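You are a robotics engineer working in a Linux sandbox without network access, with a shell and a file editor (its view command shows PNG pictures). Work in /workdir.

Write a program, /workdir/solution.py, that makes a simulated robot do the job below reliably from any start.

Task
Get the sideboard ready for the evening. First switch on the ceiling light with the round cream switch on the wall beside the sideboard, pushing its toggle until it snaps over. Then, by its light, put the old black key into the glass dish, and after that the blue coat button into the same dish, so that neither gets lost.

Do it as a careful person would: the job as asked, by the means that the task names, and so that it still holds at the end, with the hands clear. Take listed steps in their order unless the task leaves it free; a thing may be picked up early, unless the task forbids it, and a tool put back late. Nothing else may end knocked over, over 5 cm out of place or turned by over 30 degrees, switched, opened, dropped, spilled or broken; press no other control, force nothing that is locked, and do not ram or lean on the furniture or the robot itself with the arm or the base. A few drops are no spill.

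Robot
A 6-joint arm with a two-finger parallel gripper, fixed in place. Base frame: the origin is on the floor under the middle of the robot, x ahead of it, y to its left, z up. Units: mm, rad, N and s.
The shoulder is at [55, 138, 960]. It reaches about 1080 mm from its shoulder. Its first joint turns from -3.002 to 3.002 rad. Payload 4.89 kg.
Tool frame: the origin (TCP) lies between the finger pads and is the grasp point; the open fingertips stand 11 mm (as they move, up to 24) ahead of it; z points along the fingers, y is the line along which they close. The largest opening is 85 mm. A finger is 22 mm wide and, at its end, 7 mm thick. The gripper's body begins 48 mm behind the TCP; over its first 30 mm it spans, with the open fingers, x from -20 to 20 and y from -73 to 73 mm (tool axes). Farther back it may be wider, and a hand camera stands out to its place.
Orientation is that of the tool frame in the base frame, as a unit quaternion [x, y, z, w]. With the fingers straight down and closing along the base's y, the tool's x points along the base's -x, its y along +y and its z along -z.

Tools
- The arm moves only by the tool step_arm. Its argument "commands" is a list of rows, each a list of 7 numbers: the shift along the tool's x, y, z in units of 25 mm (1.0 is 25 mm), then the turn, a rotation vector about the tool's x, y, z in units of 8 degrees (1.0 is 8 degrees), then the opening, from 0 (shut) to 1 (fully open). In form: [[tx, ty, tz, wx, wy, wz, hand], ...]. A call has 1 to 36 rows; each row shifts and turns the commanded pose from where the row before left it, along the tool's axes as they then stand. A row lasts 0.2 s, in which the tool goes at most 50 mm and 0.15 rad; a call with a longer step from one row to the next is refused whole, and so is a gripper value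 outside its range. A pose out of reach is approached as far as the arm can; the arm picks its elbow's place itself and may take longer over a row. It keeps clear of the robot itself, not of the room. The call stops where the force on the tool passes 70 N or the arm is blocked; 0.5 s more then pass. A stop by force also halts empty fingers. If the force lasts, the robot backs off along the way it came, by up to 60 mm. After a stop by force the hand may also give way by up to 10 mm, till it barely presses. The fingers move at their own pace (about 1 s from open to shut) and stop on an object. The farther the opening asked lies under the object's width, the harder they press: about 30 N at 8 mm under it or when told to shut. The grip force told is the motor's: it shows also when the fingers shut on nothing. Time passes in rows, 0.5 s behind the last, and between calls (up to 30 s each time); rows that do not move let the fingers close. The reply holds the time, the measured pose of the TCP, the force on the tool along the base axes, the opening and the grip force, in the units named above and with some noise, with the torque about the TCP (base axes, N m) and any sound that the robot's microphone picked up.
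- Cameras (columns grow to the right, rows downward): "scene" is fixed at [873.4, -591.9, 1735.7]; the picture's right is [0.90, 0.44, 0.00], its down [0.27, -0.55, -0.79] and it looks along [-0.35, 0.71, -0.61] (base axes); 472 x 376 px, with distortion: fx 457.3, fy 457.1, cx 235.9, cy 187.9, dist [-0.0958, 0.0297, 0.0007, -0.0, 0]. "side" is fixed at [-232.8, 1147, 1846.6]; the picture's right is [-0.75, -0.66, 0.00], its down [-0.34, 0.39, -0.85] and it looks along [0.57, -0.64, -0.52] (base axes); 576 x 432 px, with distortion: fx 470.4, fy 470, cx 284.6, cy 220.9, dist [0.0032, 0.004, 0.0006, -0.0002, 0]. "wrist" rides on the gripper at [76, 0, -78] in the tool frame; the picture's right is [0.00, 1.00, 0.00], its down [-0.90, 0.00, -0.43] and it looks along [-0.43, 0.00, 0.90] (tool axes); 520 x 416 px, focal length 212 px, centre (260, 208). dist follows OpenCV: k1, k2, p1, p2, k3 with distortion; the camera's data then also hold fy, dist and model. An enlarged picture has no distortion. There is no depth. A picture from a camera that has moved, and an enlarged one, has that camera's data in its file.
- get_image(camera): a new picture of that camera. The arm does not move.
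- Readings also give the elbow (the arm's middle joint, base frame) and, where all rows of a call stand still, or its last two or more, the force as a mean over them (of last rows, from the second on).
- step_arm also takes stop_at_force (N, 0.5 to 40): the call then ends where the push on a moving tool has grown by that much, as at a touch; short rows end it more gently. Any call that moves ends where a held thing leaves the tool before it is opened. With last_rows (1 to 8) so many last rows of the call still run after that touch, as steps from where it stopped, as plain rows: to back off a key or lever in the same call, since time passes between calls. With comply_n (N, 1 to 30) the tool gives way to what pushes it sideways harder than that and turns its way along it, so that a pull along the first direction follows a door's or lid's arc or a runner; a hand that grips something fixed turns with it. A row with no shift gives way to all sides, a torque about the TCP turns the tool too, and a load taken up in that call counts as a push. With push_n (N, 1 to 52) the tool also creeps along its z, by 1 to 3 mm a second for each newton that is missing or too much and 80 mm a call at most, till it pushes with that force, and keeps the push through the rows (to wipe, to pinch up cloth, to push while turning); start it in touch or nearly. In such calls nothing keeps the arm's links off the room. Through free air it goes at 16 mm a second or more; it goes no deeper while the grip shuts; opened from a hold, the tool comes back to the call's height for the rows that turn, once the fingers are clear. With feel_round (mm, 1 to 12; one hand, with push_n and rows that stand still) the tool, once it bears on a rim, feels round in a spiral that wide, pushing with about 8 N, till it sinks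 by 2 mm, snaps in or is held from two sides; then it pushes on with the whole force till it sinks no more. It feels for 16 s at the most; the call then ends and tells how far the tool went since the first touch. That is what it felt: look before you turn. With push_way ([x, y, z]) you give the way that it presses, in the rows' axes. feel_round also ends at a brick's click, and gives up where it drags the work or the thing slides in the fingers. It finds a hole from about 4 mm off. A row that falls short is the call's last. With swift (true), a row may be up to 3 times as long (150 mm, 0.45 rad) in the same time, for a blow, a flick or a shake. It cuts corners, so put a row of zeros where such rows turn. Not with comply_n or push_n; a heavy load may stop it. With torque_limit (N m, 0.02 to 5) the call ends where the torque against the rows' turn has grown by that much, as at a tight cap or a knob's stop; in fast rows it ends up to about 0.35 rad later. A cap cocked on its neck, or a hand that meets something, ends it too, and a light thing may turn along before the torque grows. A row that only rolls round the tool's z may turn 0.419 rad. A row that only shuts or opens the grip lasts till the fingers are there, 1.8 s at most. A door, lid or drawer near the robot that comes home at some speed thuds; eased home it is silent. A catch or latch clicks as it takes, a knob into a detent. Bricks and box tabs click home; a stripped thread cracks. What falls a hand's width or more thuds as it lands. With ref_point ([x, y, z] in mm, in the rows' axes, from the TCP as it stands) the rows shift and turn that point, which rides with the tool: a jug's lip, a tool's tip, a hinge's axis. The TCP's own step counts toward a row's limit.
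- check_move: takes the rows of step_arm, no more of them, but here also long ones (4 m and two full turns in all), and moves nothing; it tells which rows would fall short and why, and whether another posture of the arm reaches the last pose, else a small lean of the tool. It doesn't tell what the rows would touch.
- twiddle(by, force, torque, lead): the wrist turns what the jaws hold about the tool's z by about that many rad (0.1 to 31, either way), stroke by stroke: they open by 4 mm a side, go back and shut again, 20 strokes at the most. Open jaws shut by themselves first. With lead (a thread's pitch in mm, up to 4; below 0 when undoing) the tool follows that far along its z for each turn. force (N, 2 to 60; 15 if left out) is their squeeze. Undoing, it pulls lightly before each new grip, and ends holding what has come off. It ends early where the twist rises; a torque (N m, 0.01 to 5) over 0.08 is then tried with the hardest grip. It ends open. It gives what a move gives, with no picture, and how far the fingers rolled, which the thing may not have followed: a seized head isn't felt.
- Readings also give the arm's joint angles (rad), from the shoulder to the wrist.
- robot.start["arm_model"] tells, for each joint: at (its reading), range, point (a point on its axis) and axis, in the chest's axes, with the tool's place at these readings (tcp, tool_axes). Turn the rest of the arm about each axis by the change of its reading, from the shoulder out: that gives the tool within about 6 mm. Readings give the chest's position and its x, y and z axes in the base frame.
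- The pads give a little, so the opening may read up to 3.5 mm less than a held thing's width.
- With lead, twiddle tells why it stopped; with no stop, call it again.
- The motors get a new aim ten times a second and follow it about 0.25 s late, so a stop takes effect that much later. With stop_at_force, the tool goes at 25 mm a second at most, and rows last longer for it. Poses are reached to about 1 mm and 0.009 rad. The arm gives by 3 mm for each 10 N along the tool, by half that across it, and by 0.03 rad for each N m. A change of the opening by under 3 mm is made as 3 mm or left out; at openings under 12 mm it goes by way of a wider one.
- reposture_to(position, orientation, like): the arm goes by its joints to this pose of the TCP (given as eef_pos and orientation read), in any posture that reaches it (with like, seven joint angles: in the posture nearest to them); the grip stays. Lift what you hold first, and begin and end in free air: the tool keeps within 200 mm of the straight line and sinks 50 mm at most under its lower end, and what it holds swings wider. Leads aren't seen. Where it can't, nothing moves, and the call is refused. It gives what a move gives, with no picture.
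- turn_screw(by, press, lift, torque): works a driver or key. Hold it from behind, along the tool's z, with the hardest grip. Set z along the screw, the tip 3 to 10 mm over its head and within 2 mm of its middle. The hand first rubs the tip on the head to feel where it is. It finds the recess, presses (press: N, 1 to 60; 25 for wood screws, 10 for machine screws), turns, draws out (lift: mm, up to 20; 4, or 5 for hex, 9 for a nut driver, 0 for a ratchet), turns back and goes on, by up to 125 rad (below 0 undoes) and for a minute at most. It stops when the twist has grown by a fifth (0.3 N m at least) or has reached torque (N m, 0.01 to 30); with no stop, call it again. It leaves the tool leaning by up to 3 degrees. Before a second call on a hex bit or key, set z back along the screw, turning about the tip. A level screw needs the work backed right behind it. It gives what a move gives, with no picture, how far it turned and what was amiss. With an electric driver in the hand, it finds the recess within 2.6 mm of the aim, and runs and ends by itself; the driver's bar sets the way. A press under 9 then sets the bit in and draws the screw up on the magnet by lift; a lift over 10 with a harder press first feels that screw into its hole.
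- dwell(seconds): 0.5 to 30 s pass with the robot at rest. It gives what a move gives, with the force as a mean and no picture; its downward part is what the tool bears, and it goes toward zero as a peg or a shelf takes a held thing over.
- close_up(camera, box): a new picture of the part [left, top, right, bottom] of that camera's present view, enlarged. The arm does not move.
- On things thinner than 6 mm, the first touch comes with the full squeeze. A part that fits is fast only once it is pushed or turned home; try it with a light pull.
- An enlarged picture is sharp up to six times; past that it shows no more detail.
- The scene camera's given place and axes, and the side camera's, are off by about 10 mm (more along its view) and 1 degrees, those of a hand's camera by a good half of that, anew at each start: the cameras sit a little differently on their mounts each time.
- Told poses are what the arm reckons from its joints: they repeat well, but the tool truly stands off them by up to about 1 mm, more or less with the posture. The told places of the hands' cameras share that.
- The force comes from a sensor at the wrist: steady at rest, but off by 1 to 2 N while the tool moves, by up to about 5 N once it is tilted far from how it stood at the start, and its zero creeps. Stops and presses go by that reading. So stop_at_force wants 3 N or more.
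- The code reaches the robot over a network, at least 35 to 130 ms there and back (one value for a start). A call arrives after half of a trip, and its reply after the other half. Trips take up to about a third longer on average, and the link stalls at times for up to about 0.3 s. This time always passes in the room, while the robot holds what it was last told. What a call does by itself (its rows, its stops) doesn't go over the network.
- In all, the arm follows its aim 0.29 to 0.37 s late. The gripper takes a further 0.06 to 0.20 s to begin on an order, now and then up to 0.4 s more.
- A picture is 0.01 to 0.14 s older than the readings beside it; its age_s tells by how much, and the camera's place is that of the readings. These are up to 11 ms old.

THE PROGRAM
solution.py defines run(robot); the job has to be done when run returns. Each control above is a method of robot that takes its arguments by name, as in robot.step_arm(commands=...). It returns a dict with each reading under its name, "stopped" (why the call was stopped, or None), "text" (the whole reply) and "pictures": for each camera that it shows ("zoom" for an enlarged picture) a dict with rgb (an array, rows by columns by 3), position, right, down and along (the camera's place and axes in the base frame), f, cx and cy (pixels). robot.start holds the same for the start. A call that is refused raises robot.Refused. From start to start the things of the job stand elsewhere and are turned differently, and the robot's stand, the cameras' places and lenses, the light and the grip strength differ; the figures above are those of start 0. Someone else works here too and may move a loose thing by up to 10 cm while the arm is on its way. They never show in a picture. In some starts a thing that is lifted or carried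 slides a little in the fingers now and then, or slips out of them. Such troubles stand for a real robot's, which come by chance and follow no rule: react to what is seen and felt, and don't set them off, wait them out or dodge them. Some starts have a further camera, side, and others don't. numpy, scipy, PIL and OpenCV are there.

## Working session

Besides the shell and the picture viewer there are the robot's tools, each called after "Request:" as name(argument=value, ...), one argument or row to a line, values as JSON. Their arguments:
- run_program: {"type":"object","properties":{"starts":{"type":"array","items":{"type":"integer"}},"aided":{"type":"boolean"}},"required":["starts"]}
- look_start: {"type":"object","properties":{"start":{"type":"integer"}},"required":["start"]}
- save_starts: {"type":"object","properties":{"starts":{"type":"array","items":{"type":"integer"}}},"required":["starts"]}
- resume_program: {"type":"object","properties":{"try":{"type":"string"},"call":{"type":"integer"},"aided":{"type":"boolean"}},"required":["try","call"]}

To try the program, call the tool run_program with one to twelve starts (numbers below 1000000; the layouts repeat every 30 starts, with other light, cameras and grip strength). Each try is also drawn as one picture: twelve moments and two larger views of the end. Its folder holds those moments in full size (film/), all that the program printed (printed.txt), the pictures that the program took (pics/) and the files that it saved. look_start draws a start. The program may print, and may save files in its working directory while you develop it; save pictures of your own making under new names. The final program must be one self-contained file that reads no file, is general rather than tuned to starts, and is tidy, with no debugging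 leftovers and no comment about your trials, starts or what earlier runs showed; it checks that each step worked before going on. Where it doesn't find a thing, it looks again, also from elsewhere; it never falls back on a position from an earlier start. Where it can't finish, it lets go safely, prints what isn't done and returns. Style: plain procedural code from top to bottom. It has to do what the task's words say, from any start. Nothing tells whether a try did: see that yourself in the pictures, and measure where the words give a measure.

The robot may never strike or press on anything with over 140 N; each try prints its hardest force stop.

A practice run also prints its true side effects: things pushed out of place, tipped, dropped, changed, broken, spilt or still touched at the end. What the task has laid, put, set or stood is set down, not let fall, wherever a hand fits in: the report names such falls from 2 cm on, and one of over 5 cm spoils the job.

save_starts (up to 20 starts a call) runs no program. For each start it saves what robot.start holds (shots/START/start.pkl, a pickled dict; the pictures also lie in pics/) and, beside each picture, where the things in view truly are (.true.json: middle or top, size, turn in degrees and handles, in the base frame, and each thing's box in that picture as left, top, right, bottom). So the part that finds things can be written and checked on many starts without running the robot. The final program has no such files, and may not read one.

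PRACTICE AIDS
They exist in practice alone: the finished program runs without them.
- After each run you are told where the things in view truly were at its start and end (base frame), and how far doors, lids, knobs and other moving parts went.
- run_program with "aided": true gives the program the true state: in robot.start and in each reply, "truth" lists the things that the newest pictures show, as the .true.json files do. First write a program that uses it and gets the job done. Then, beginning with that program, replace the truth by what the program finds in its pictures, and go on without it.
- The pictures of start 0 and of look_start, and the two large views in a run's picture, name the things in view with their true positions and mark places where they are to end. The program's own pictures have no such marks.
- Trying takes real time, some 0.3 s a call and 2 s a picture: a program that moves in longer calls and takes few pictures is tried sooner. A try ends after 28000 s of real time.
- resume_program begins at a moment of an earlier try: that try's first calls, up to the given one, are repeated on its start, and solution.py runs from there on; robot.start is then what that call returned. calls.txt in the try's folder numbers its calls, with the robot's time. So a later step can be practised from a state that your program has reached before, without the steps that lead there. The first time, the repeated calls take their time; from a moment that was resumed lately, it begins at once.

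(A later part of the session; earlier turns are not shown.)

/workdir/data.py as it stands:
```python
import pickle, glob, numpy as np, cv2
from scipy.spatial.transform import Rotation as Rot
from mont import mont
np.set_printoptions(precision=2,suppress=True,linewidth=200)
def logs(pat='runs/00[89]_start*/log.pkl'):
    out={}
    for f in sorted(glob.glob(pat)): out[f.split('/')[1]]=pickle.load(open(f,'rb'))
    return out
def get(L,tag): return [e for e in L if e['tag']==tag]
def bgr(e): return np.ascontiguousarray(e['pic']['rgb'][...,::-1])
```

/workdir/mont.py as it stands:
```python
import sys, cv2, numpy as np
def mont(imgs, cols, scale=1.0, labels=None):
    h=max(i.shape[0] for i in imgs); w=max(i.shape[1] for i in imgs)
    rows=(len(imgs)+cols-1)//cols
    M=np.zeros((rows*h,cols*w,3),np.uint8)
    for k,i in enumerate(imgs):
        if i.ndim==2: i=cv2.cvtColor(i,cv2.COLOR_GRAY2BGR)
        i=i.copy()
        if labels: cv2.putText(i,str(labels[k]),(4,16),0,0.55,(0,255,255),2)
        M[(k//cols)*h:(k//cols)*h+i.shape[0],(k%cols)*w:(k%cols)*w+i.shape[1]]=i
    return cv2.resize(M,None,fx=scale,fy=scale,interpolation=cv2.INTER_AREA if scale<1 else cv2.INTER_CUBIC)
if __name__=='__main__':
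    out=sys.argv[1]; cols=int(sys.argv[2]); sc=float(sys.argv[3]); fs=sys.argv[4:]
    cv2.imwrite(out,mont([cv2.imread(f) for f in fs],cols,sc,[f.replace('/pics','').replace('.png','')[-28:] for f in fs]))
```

View /workdir/v/a.png

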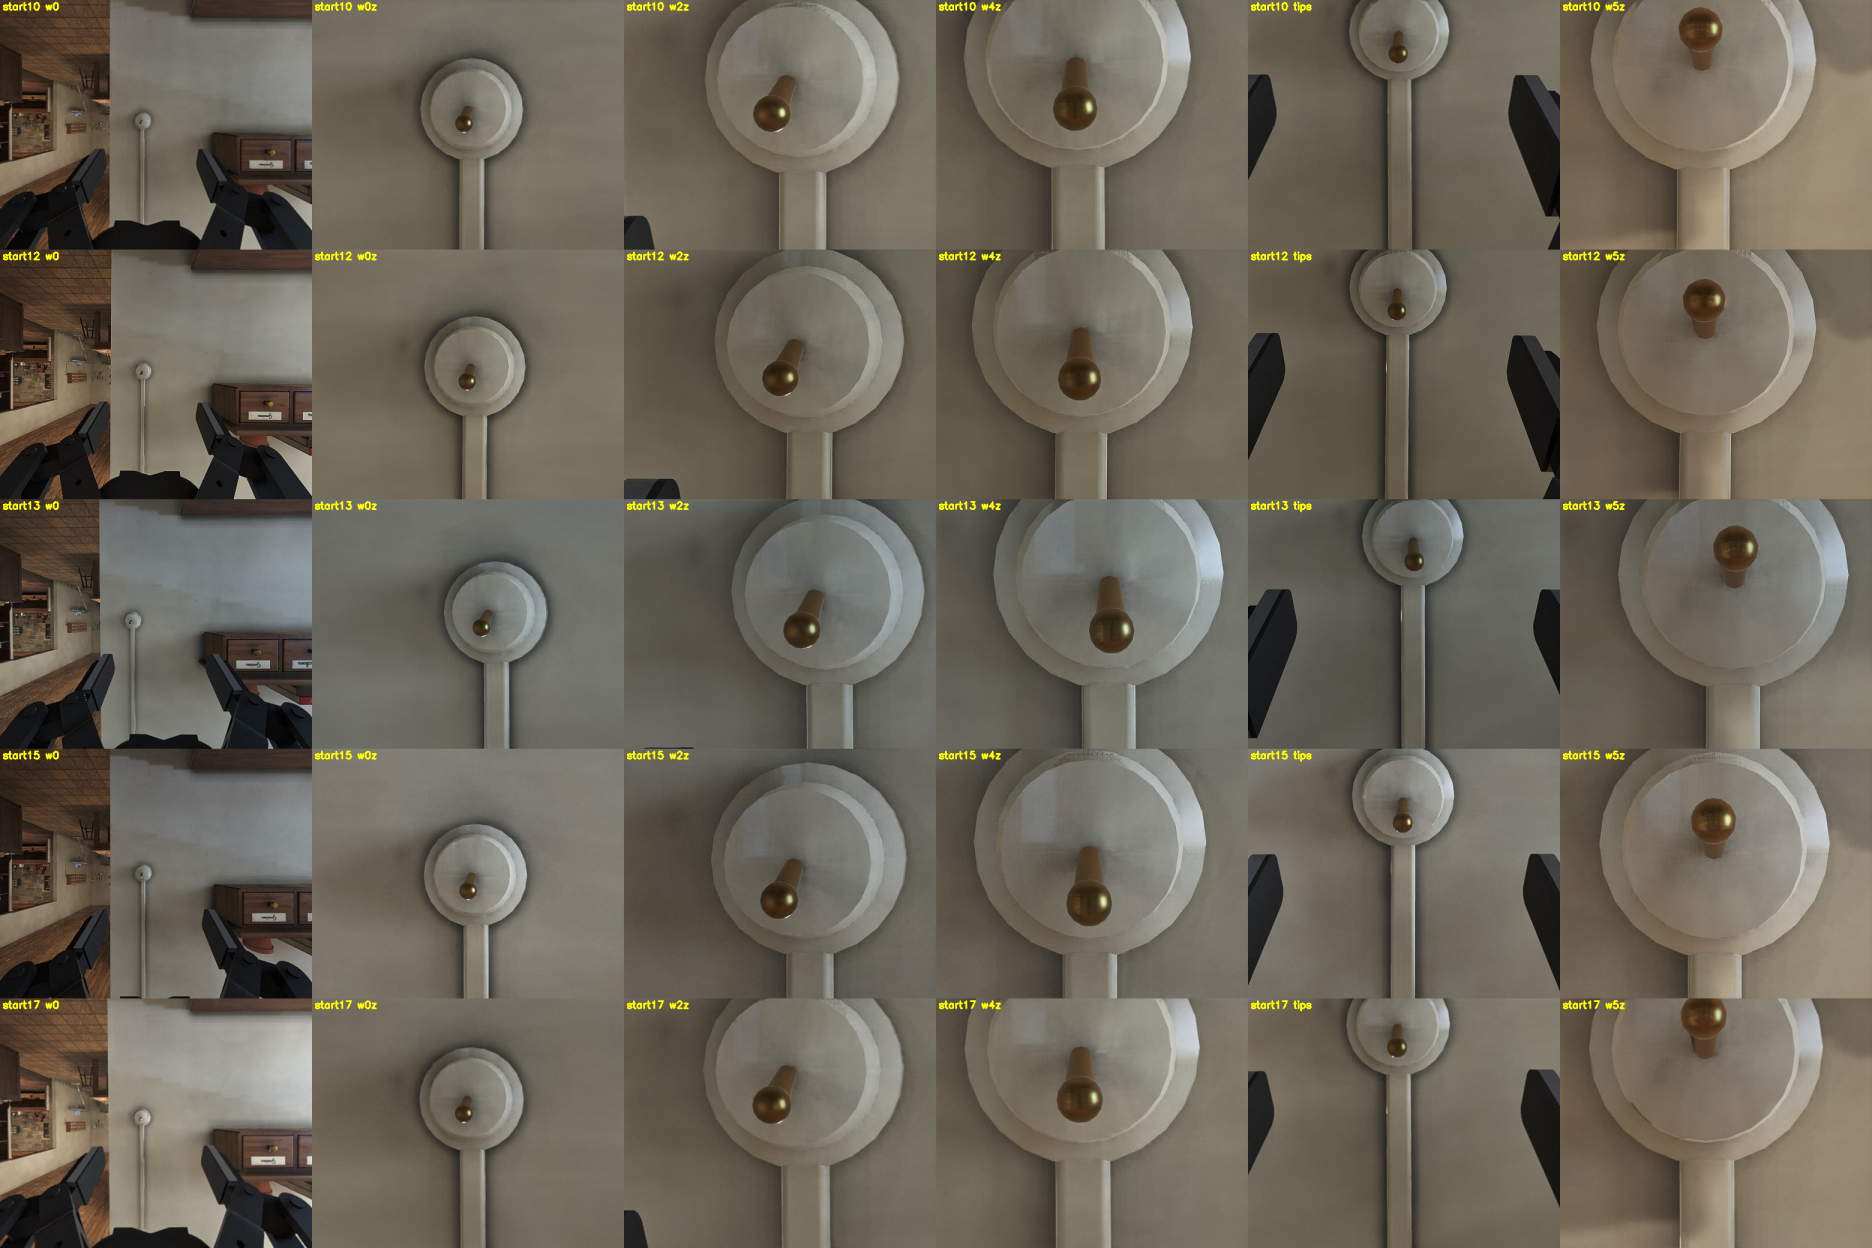

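View /workdir/v/b.png

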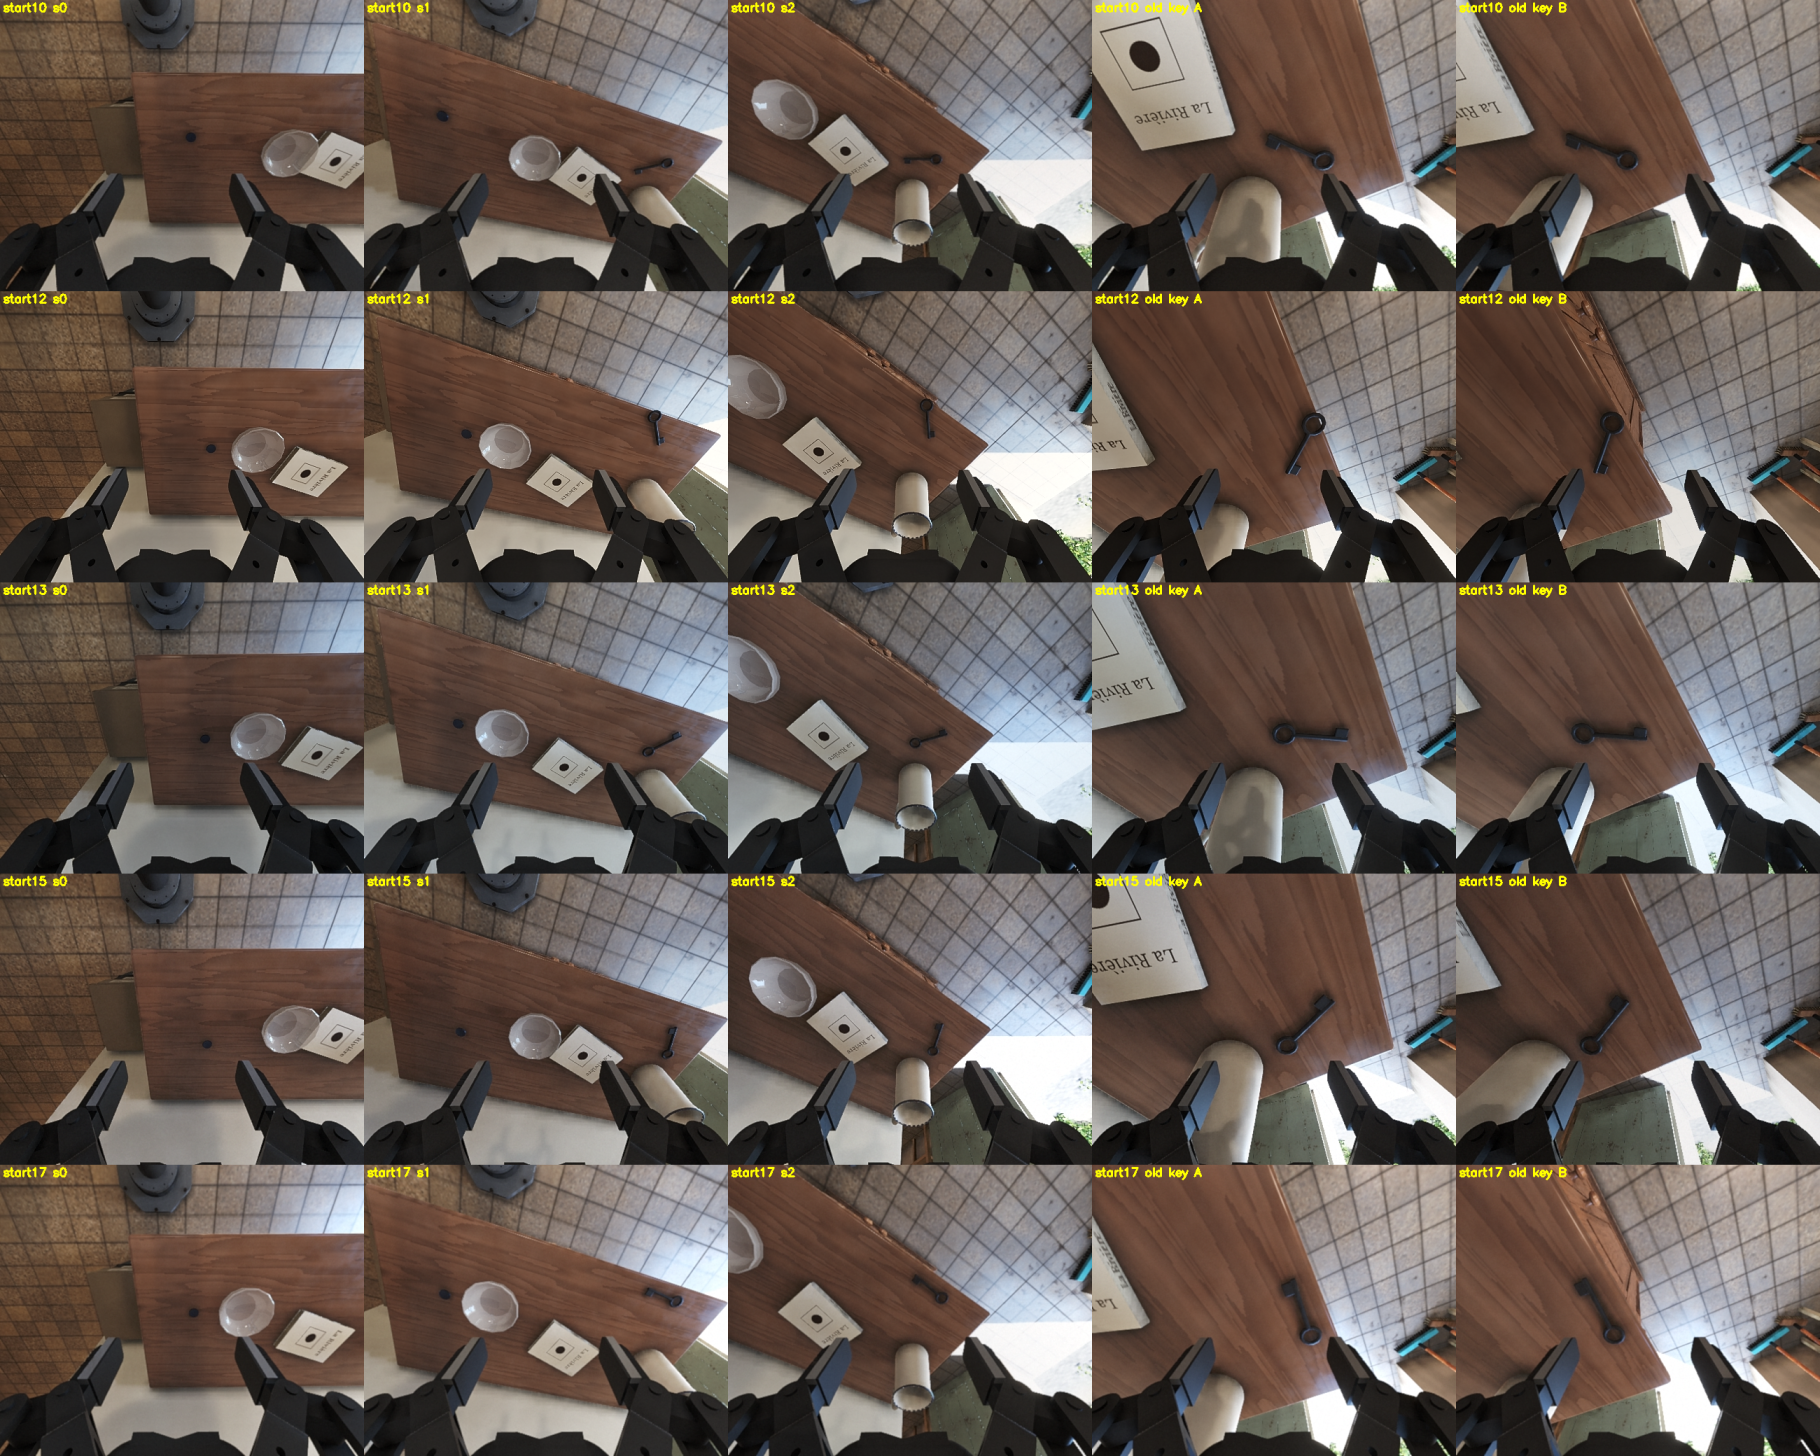

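```bash
cd /workdir && cat > t3.py <<'E'
from data import *
from scipy.optimize import least_squares
D=logs('runs/011_start*/log.pkl')
M={}
for k,L in D.items():
    for e in L[1:]:
        R=Rot.from_quat(e['r']['orientation']).as_matrix(); p=np.array(e['r']['eef_pos'])
        A=np.array([e['pic']['right'],e['pic']['down'],e['pic']['along']]).T
        M.setdefault(e['tag'],[]).append([*(R.T@(e['pic']['position']-p)),*np.degrees(Rot.from_matrix(R.T@A).as_euler('xyz'))])
for t in ['w0','w4','tips','s0','s2','old key near']: print(t,np.mean(M[t],0),np.std(M[t],0))
e=get(L,'w4z')[0]; print({k:v for k,v in e['pic'].items() if k!='rgb'})
def cam(p,m):
    A=np.array([p['right'],p['down'],p['along']]).T
    return p['position']+A@m[:3], A@Rot.from_rotvec(m[3:6]).as_matrix()
def proj(p,m,X):
    o,A=cam(p,m); q=(X-o)@A; return q[...,:2]/q[...,2:]*p['f']+[p['cx'],p['cy']]
def ball(p):
    b=cv2.GaussianBlur(p['rgb'][...,2],(0,0),1)
    mask=(b<0.55*np.median(b)).astype(np.uint8)
    cs,_=cv2.findContours(mask,cv2.RETR_EXTERNAL,cv2.CHAIN_APPROX_NONE); cv2.drawContours(mask,cs,-1,1,-1)
    mask[:100]=0; mask[-100:]=0; mask[:,:130]=0; mask[:,-130:]=0
    d=cv2.distanceTransform(mask,cv2.DIST_L2,cv2.DIST_MASK_PRECISE)
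    v,u=np.nonzero(d>0.9*d.max()); return np.array([u.mean(),v.mean()])+0.5,d.max()
def tips(p):
    g=cv2.GaussianBlur(p['rgb'].mean(2),(0,0),1); m=g<0.6*np.median(g[:250,100:420])
    m[:60]=0; m[330:]=0; out=[]
    for s in(-1,1):
        sub=m[:,:170][:,::-1] if s<0 else m[:,350:]
        i=np.argmax(sub.sum(0)>2); top=np.argmax(sub[:,i:i+40].sum(1)>2)
        out.append((170-i if s<0 else 350+i,top))
    return np.array(out,float)
CAL={}
if __name__=='__main__':
  for k,L in D.items():
    piv=np.array(L[0]['truth']['kitchen light switch']['pivot'])
    Z=[get(L,t)[0]['pic'] for t in ['w0z','w1z','w2z','w3z','w4z']]
    B=[ball(p) for p in Z]; e=get(L,'tips')[0]; tp=tips(e['pic'])
    R=Rot.from_quat(e['r']['orientation']).as_matrix(); p=np.array(e['r']['eef_pos'])
    def res(x):
        m=x[:6]; r=[(proj(z,m,x[6:])-b[0])/z['f']*212 for z,b in zip(Z,B)]
        a=proj(e['pic'],m,p+np.array([[-11,-42.5,11],[-11,42.5,11]])@R.T)[:,0]-tp[:,0]
        b=proj(e['pic'],m,p+np.array([[11,-46,11],[11,46,11]])@R.T)[:,1]-tp[:,1]
        return np.r_[np.ravel(r)/0.2,a/2.6/0.3,b/2.6/0.3,m[:3]/10,m[3:]/0.012]
    s=least_squares(res,np.r_[np.zeros(6),piv-[25,0,-11]],x_scale=[1,1,1,.01,.01,.01,1,1,1])
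    x=s.x; CAL[k]=x[:6]
    rad=[b[1]/z['f']*np.linalg.norm(x[6:]-cam(z,x)[0]) for z,b in zip(Z,B)]
    print(k[4:],x[:3],np.degrees(x[3:6]),'ball',x[6:]-piv,'rms',np.abs(s.fun[:14]).max().round(2),np.array(rad), 'after',(proj(get(L,'w5z')[0]['pic'],x,x[6:]-[0,0,23])-ball(get(L,'w5z')[0]['pic'])[0]).round())
  pickle.dump(CAL,open('cal3.pkl','wb'))
E
python3 t3.py
```

```text
w0 [ 77.76  -0.06 -79.7  -25.47   0.    89.99] [0.35 0.34 0.37 0.04 0.08 0.08]
w4 [ 77.8    0.08 -79.75 -25.47  -0.    90.03] [0.25 0.36 0.43 0.03 0.07 0.06]
tips [ 77.78   0.1  -79.76 -25.47  -0.    90.03] [0.24 0.37 0.43 0.03 0.06 0.06]
s0 [ 76.92   0.01 -79.01 -25.48  -0.    89.99] [0.42 0.39 0.24 0.06 0.03 0.07]
s2 [ 77.11   0.24 -79.08 -25.47   0.02  90.04] [0.45 0.51 0.16 0.05 0.07 0.08]
old key near [ 76.89   0.15 -79.   -25.49   0.03  89.99] [0.37 0.41 0.21 0.05 0.03 0.09]
{'position': array([ 599.8, -150. , 1234.8]), 'right': array([-0.,  1.,  0.]), 'down': array([-0.01, -0.  ,  1.  ]), 'along': array([1.  , 0.  , 0.01]), 'f': 1253.6, 'cx': 265.9, 'cy': 30.7, 'age_s': 0.018}
start10 [-17.88   0.28 -54.46] [-0.25  0.81 -3.64] ball [-69.43 -18.76   9.51] rms 29.6 [5.13 4.23 5.32 4.26 5.25] after [  58. -265.]
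start12 [-19.47  -2.1  -53.65] [-0.24  0.86 -5.  ] ball [-65.42 -18.29  12.47] rms 36.66 [5.06 4.25 5.28 5.36 5.22] after [ 12. -72.]
start13 [-2.67 -5.13  1.64] [-0.4 -0.3  0.1] ball [-17.45   0.64   9.54] rms 1.68 [5.18 4.08 5.28 4.24 5.31] after [  1. -75.]
start15 [-23.09  -2.64 -35.83] [-0.27  1.06 -6.32] ball [-56.36 -17.62  16.79] rms 50.65 [5.11 4.53 5.33 5.4  5.29] after [ 17. -27.]
start17 [-19.52   0.71 -40.74] [-0.96  0.56 -2.89] ball [-64.01 -20.18   9.32] rms 27.56 [5.05 4.48 5.32 4.29 5.23] after [  60. -272.]
start19 [-19.88   1.47 -35.99] [-0.18  0.31 -4.39] ball [-57.49 -18.91  12.64] rms 34.56 [4.78 4.25 5.32 4.32 5.29] after [  9. -76.]
start2 [-21.69  -2.98 -45.08] [-1.23  1.18 -4.36] ball [-64.22 -17.48  11.23] rms 35.43 [5.13 4.55 5.27 5.37 5.25] after [ 10. -73.]
start20 [-22.48   2.96 -31.11] [ 0.69  0.61 -4.87] ball [-58.46 -17.55  11.21] rms 38.35 [5.16 4.14 5.26 5.42 5.22] after [ 17. -78.]
start6 [-21.46   0.94 -38.67] [-0.62  0.89 -3.42] ball [-63.14 -19.44  11.02] rms 30.06 [5.08 4.49 5.29 4.27 5.24] after [  46. -228.]
start9 [-17.58   0.57 -40.81] [-0.47  0.1  -2.6 ] ball [-63.65 -17.9   10.75] rms 34.09 [5.18 4.4  5.29 5.37 5.25] after [  5. -80.]
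```

```bash
cd /workdir && python3 - <<'E'
from data import *
D=logs('runs/011_start*/log.pkl')
ims=[];lab=[]
for k,L in list(D.items())[:2]:
    for t in ['w1','w1z','w3z','tips']:
        ims.append(bgr(get(L,t)[0])); lab.append(k[4:]+' '+t)
cv2.imwrite('v/a.png',mont(ims,4,0.8,lab))
E
```

```text
(no output)
```

View /workdir/v/a.png

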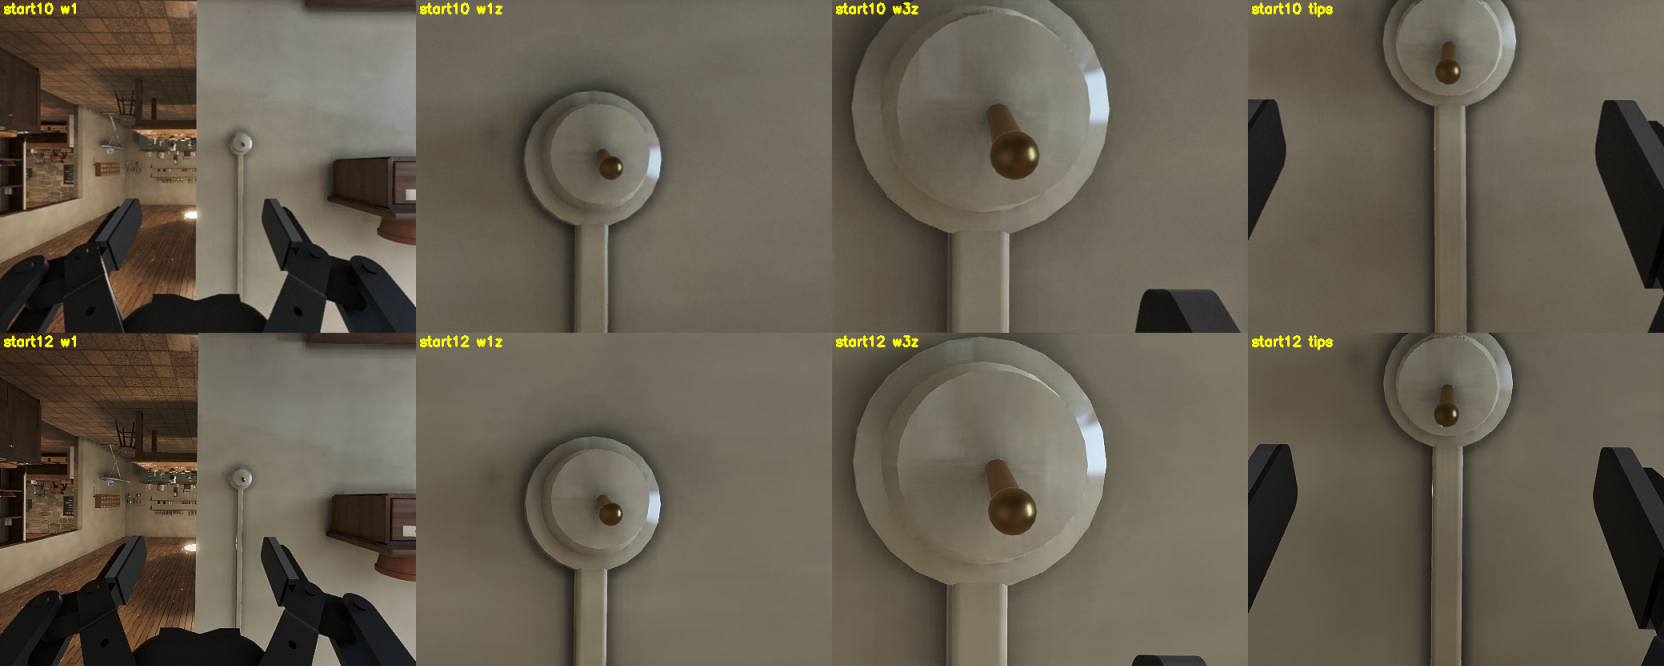

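```bash
cd /workdir && python3 - <<'E'
s=open('t3.py').read()
s=s.replace("""    b=cv2.GaussianBlur(p['rgb'][...,2],(0,0),1)
    mask=(b<0.55*np.median(b)).astype(np.uint8)
""","""    l=np.log(cv2.GaussianBlur(p['rgb'].astype(np.float32),(0,0),1)+8); l-=np.median(l,(0,1))
    mask=((l[...,2]<-0.6)|(l[...,0]-l[...,2]>0.2)).astype(np.uint8)
""")
s=s.replace("m=g<0.6*np.median(g[:250,100:420])","m=g<0.5*np.median(g[:250,100:420])").replace("sub=m[:,:170][:,::-1] if s<0 else m[:,350:]","sub=m[:,:130][:,::-1] if s<0 else m[:,390:]").replace("170-i if s<0 else 350+i","130-i if s<0 else 390+i")
s=s.replace("for t in ['w0','w4','tips','s0','s2','old key near']: print","for t in []: print").replace("; print({k:v for k,v in e['pic'].items() if k!='rgb'})","").replace("x[6:]-[0,0,23]","x[6:]-[0,0,18]").replace("np.array(rad),","np.array(rad),tp.ravel(),")
open('t3.py','w').write(s)
E
python3 t3.py
```

```text
start10 [ 4.05  0.58 -1.42] [ 0.19  0.27 -0.16] ball [-18.93   0.52   8.26] rms 0.85 [5.11 4.51 5.27 5.37 5.21] [ 47. 125. 435. 126.] after [ -3. -49.]
start12 [ 2.26 -3.96 -7.13] [ 0.26  0.13 -0.54] ball [-18.8   -0.93   8.95] rms 1.18 [5.21 4.56 5.31 5.43 5.27] [ 62. 139. 432. 143.] after [  1. -27.]
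start13 [-2.37 -4.91  1.83] [-0.27 -0.4   0.04] ball [-19.47   0.89   9.11] rms 0.73 [5.05 5.27 5.29 5.43 5.28] [ 81. 151. 476. 151.] after [  3. -30.]
start15 [ 0.48 -8.11  2.02] [0.42 0.02 0.05] ball [-19.9   -0.87   9.13] rms 1.42 [5.1  4.52 5.35 5.42 5.27] [ 58. 176. 459. 176.] after [-0.  2.]
start17 [2.04 1.63 7.46] [-0.51  0.05  0.37] ball [-18.82  -0.84   8.6 ] rms 0.68 [4.87 4.45 5.28 5.35 5.25] [ 43. 122. 455. 119.] after [  52. -237.]
start19 [ 1.44 -0.15  5.6 ] [ 0.41 -0.38 -0.09] ball [-19.44  -1.15   8.99] rms 1.15 [4.97 4.45 5.25 5.39 5.2 ] [ 52. 138. 464. 140.] after [  0. -42.]
start2 [ 0.04 -3.73  0.07] [-0.79  0.48 -0.29] ball [-18.95   0.26   9.3 ] rms 0.53 [5.1  4.54 5.37 5.39 5.29] [ 57. 136. 445. 139.] after [ -2. -39.]
start20 [-1.06 -1.77  8.79] [ 0.39 -0.12 -0.23] ball [-19.12  -0.06   7.83] rms 1.02 [5.16 4.09 5.34 5.41 5.24] [ 52. 147. 473. 149.] after [  1. -39.]
start6 [-0.21  0.86  6.43] [-0.2   0.42 -0.05] ball [-19.83  -0.38   9.56] rms 0.94 [5.06 4.47 5.34 5.37 5.21] [ 47. 125. 459. 126.] after [ -2. -51.]
start9 [ 3.26 -0.14  4.03] [ 0.06 -0.6   1.01] ball [-19.49  -0.47   8.4 ] rms 1.18 [5.11 4.71 5.34 5.35 5.22] [ 54. 135. 456. 128.] after [ -5. -47.]
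```

```bash
cd /workdir && cat > t4.py <<'E'
from t3 import *
CAL=pickle.load(open('cal3.pkl','rb'))
def patch(e,m,name,dz=0,half=(70,35),res=0.25):
    t=e['truth'][name]; c=np.array(t['centre'])+[0,0,dz]; a=np.radians(t['yaw'])
    u,v=np.meshgrid(np.arange(-half[0],half[0],res),np.arange(half[1],-half[1],-res))
    X=c+u[...,None]*[np.cos(a),np.sin(a),0]+v[...,None]*[-np.sin(a),np.cos(a),0]
    uv=(proj(e['pic'],m,X)-0.5).astype(np.float32)
    return cv2.remap(bgr(e),uv[...,0],uv[...,1],cv2.INTER_CUBIC)
ims=[];lab=[]
for k,L in list(D.items())[:6]:
    for t in ['old key near','old key A','s2']:
        i=np.clip(patch(get(L,t)[0],CAL[k],'old key',0.5)*1.7,0,255).astype(np.uint8)
        for x in range(-60,61,10): cv2.line(i,(280+4*x,0),(280+4*x,12 if x else 280),(0,255,0))
        for y in range(-30,31,10): cv2.line(i,(0,140+4*y),(12 if y else 560,140+4*y),(0,255,0))
        ims.append(i); lab.append('')
cv2.imwrite('v/a.png',mont(ims,3,0.9))
E
python3 t4.py
```

```text
(no output)
```

View /workdir/v/a.png

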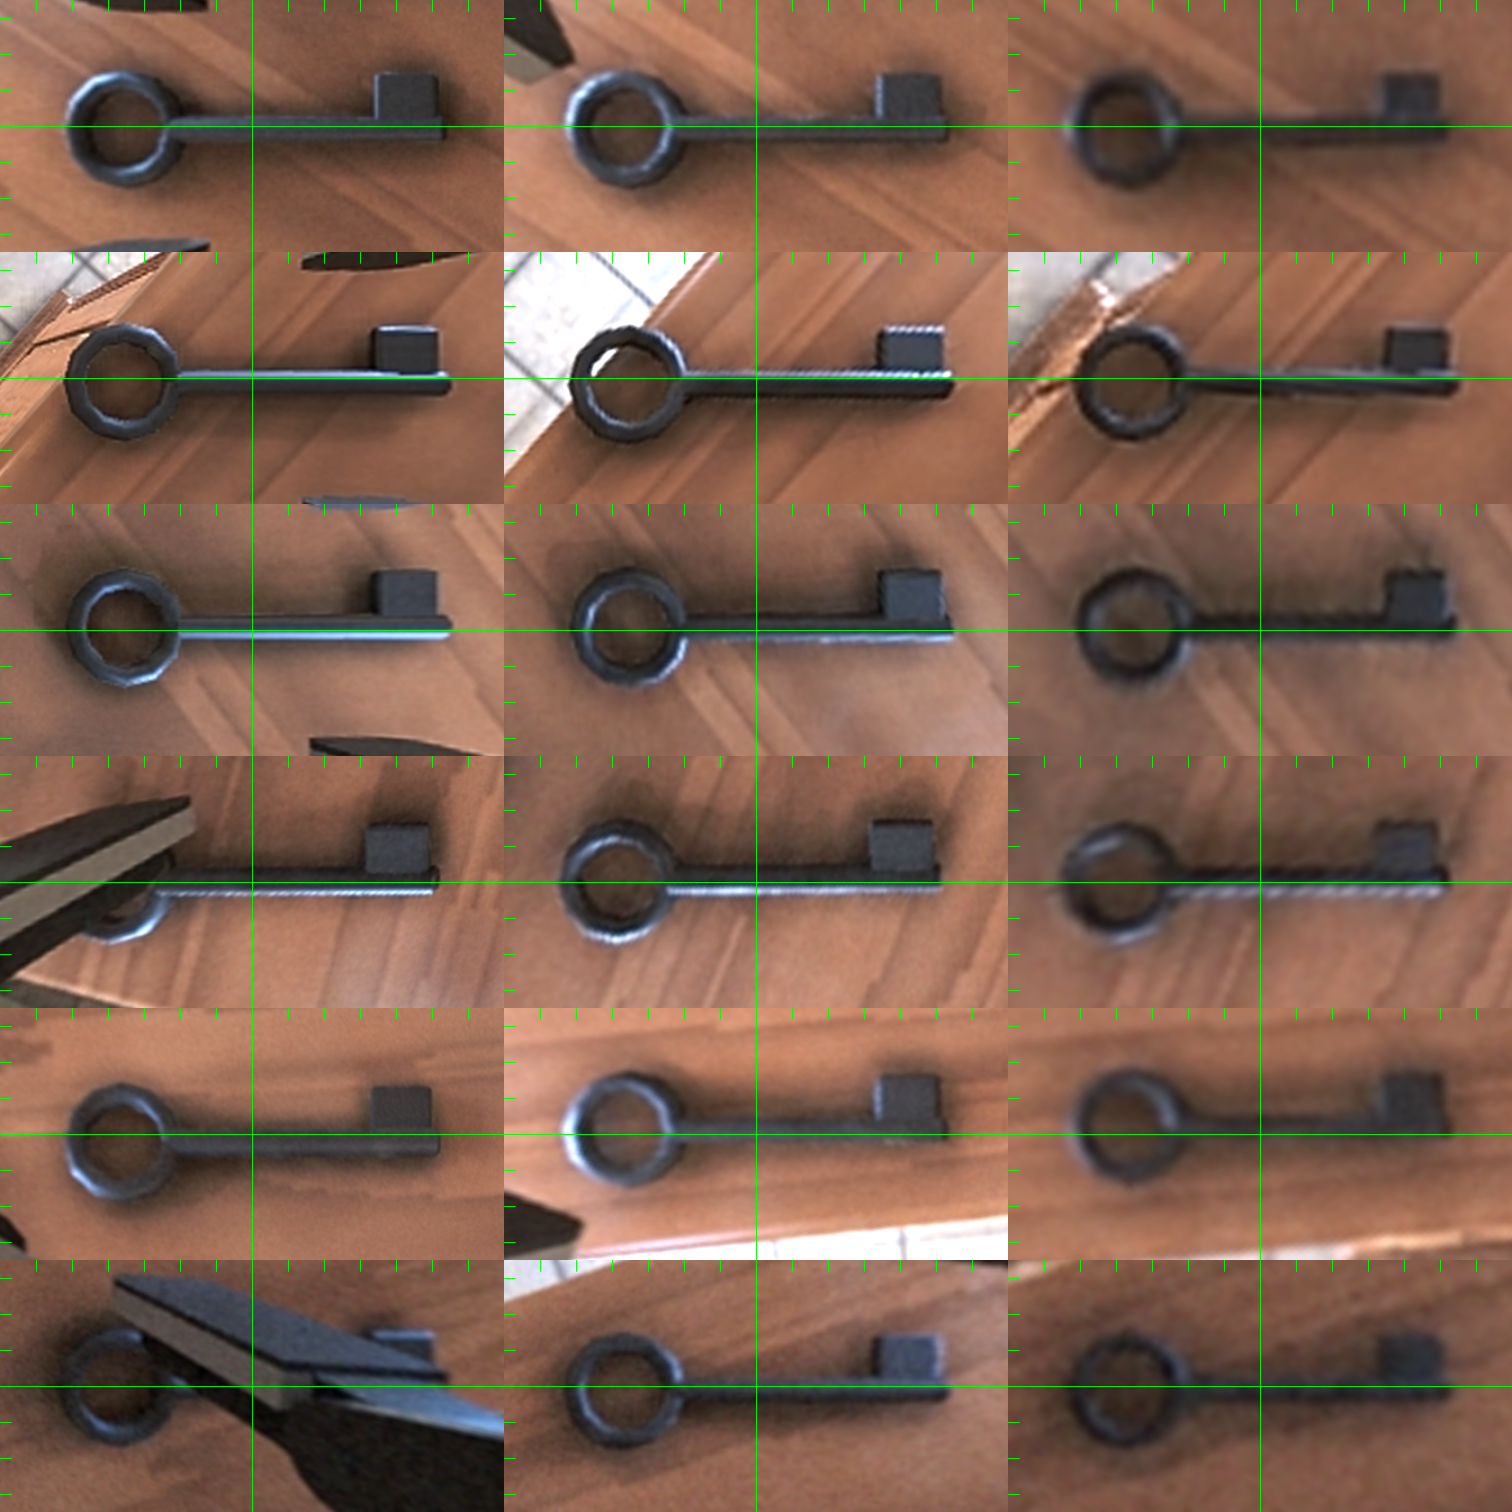

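```bash
cd /workdir && cat > t5.py <<'E'
from t3 import *
CAL=pickle.load(open('cal3.pkl','rb'))
def col(e,m,X):
    uv=proj(e['pic'],m,np.array(X,float)).round().astype(int); 
    return np.median(e['pic']['rgb'][uv[:,1].clip(0,415),uv[:,0].clip(0,519)],0).astype(int)
ring=lambda r:np.array([[r*np.cos(a),r*np.sin(a),0] for a in np.arange(0,6.28,0.2)])
for k,L in D.items():
    m=CAL[k]; e=get(L,'s1')[0]; T=e['truth']; b=np.array(T['coat button']['centre']); d=np.array(T['glass dish']['centre']); bk=np.array(T['book']['centre'])
    e2=get(L,'coat button A')[0]; e3=get(L,'coat button A')[-1]; b3=np.array(e3['truth']['coat button']['centre']); e4=get(L,'old key A')[0]; ky=e4['truth']['old key']; a=np.radians(ky['yaw'])
    print(k[4:],'wood',col(e,m,b+ring(30)),'btn',col(e,m,b+ring(5)),'near',col(e2,m,b+ring(7)),col(e2,m,b+ring(30)),'indish',col(e3,m,b3+ring(7)),col(e3,m,b3+ring(20)),'dish',col(e,m,d+[0,0,20]+ring(55)),'book',col(e,m,bk+[0,0,8]+ring(45)),'key',col(e4,m,ky['centre']+np.array([np.cos(a),np.sin(a),0])*43+np.array([-np.sin(a),np.cos(a),0])*8+ring(3)))
E
python3 t5.py
```

```text
start10 wood [77 53 42] btn [26 27 35] near [24 25 34] [76 53 41] indish [25 27 34] [111 101  95] dish [131 119 112] book [164 153 133] key [35 35 36]
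start12 wood [81 55 43] btn [30 31 36] near [28 30 36] [79 53 40] indish [24 25 31] [101  94  92] dish [144 133 125] book [181 170 152] key [40 43 49]
start13 wood [66 51 45] btn [26 29 38] near [18 21 28] [53 40 35] indish [21 24 31] [ 98  94 100] dish [131 129 132] book [163 163 155] key [37 43 51]
start15 wood [66 47 40] btn [25 27 34] near [27 29 38] [74 52 43] indish [22 23 31] [105  99 100] dish [125 115 110] book [169 162 153] key [39 41 45]
start17 wood [80 56 45] btn [30 31 38] near [26 26 33] [75 50 41] indish [26 27 33] [116 110 112] dish [151 140 135] book [185 174 157] key [42 41 43]
start19 wood [65 47 39] btn [22 25 32] near [19 21 30] [62 42 35] indish [19 21 27] [91 86 88] dish [111 103 101] book [153 151 146] key [39 45 57]
start2 wood [64 45 36] btn [24 26 32] near [21 23 30] [63 43 35] indish [20 22 28] [93 86 84] dish [130 125 122] book [166 164 157] key [32 35 39]
start20 wood [82 60 49] btn [33 36 42] near [27 30 35] [72 55 44] indish [30 31 36] [144 138 136] dish [159 154 147] book [196 191 172] key [35 36 38]
start6 wood [75 54 45] btn [29 31 37] near [22 24 31] [64 46 37] indish [23 24 30] [106 101 101] dish [149 138 135] book [193 186 175] key [32 33 35]
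start9 wood [65 49 41] btn [25 27 34] near [25 28 35] [67 51 43] indish [21 24 32] [90 82 80] dish [111 103  99] book [173 171 166] key [37 37 40]
```

```bash
cd /workdir && cat > t6.py <<'E'
from t3 import *
CAL=pickle.load(open('cal3.pkl','rb'))
def tip(w): return np.sqrt(57**2-(w/2-6)**2)-32.7
def parts(w):
    t=tip(w); h=w/2; out=[]
    for s in(-1,1):
        def sec(x,y0,y1,z): return [(a*x,s*y,z) for a in(-1,1) for y in(y0,y1)]
        out.append(sec(11,h,h+7,t)+sec(13,h,h+18,t-38))
        out.append(sec(20,h+2,h+24,t-40)+sec(20,8,max(62,h+31),-52)+sec(20,0,68,-70))
    out.append([(x,y,z) for x in(-32,32) for y in(-35,35) for z in(-62,-70)])
    return [np.array(o,float) for o in out]
ims=[];lab=[]
for k in ['011_start13','011_start15','011_start20']:
  L=D[k]
  for t in ['s1','old key near','old key over dish','coat button over dish']:
    e=get(L,t)[0]; i=np.clip(bgr(e)*2.0,0,255).astype(np.uint8); R=Rot.from_quat(e['r']['orientation']).as_matrix(); p=np.array(e['r']['eef_pos'])
    for P in parts(e['r']['grip_width']):
        cv2.polylines(i,[cv2.convexHull(proj(e['pic'],CAL[k],p+P@R.T).round().astype(np.int32))],True,(0,255,0))
    ims.append(i)
cv2.imwrite('v/a.png',mont(ims,4,0.85))
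ims=[]
for k in ['011_start12','011_start13','011_start20']:
  for t in ['s0','s2']:
    e=get(D[k],t)[0]; l=np.log(cv2.GaussianBlur(e['pic']['rgb'].astype(np.float32),(0,0),1)+4)
    ims+=[np.clip(200+250*(l[...,2]-l[...,0]),0,255).astype(np.uint8),np.clip(200-600*(l[...,0]-l[...,1]-0.5*(l[...,1]-l[...,2])),0,255).astype(np.uint8)]
cv2.imwrite('v/b.png',mont(ims,4,0.7))
E
python3 t6.py
```

```text
(no output)
```

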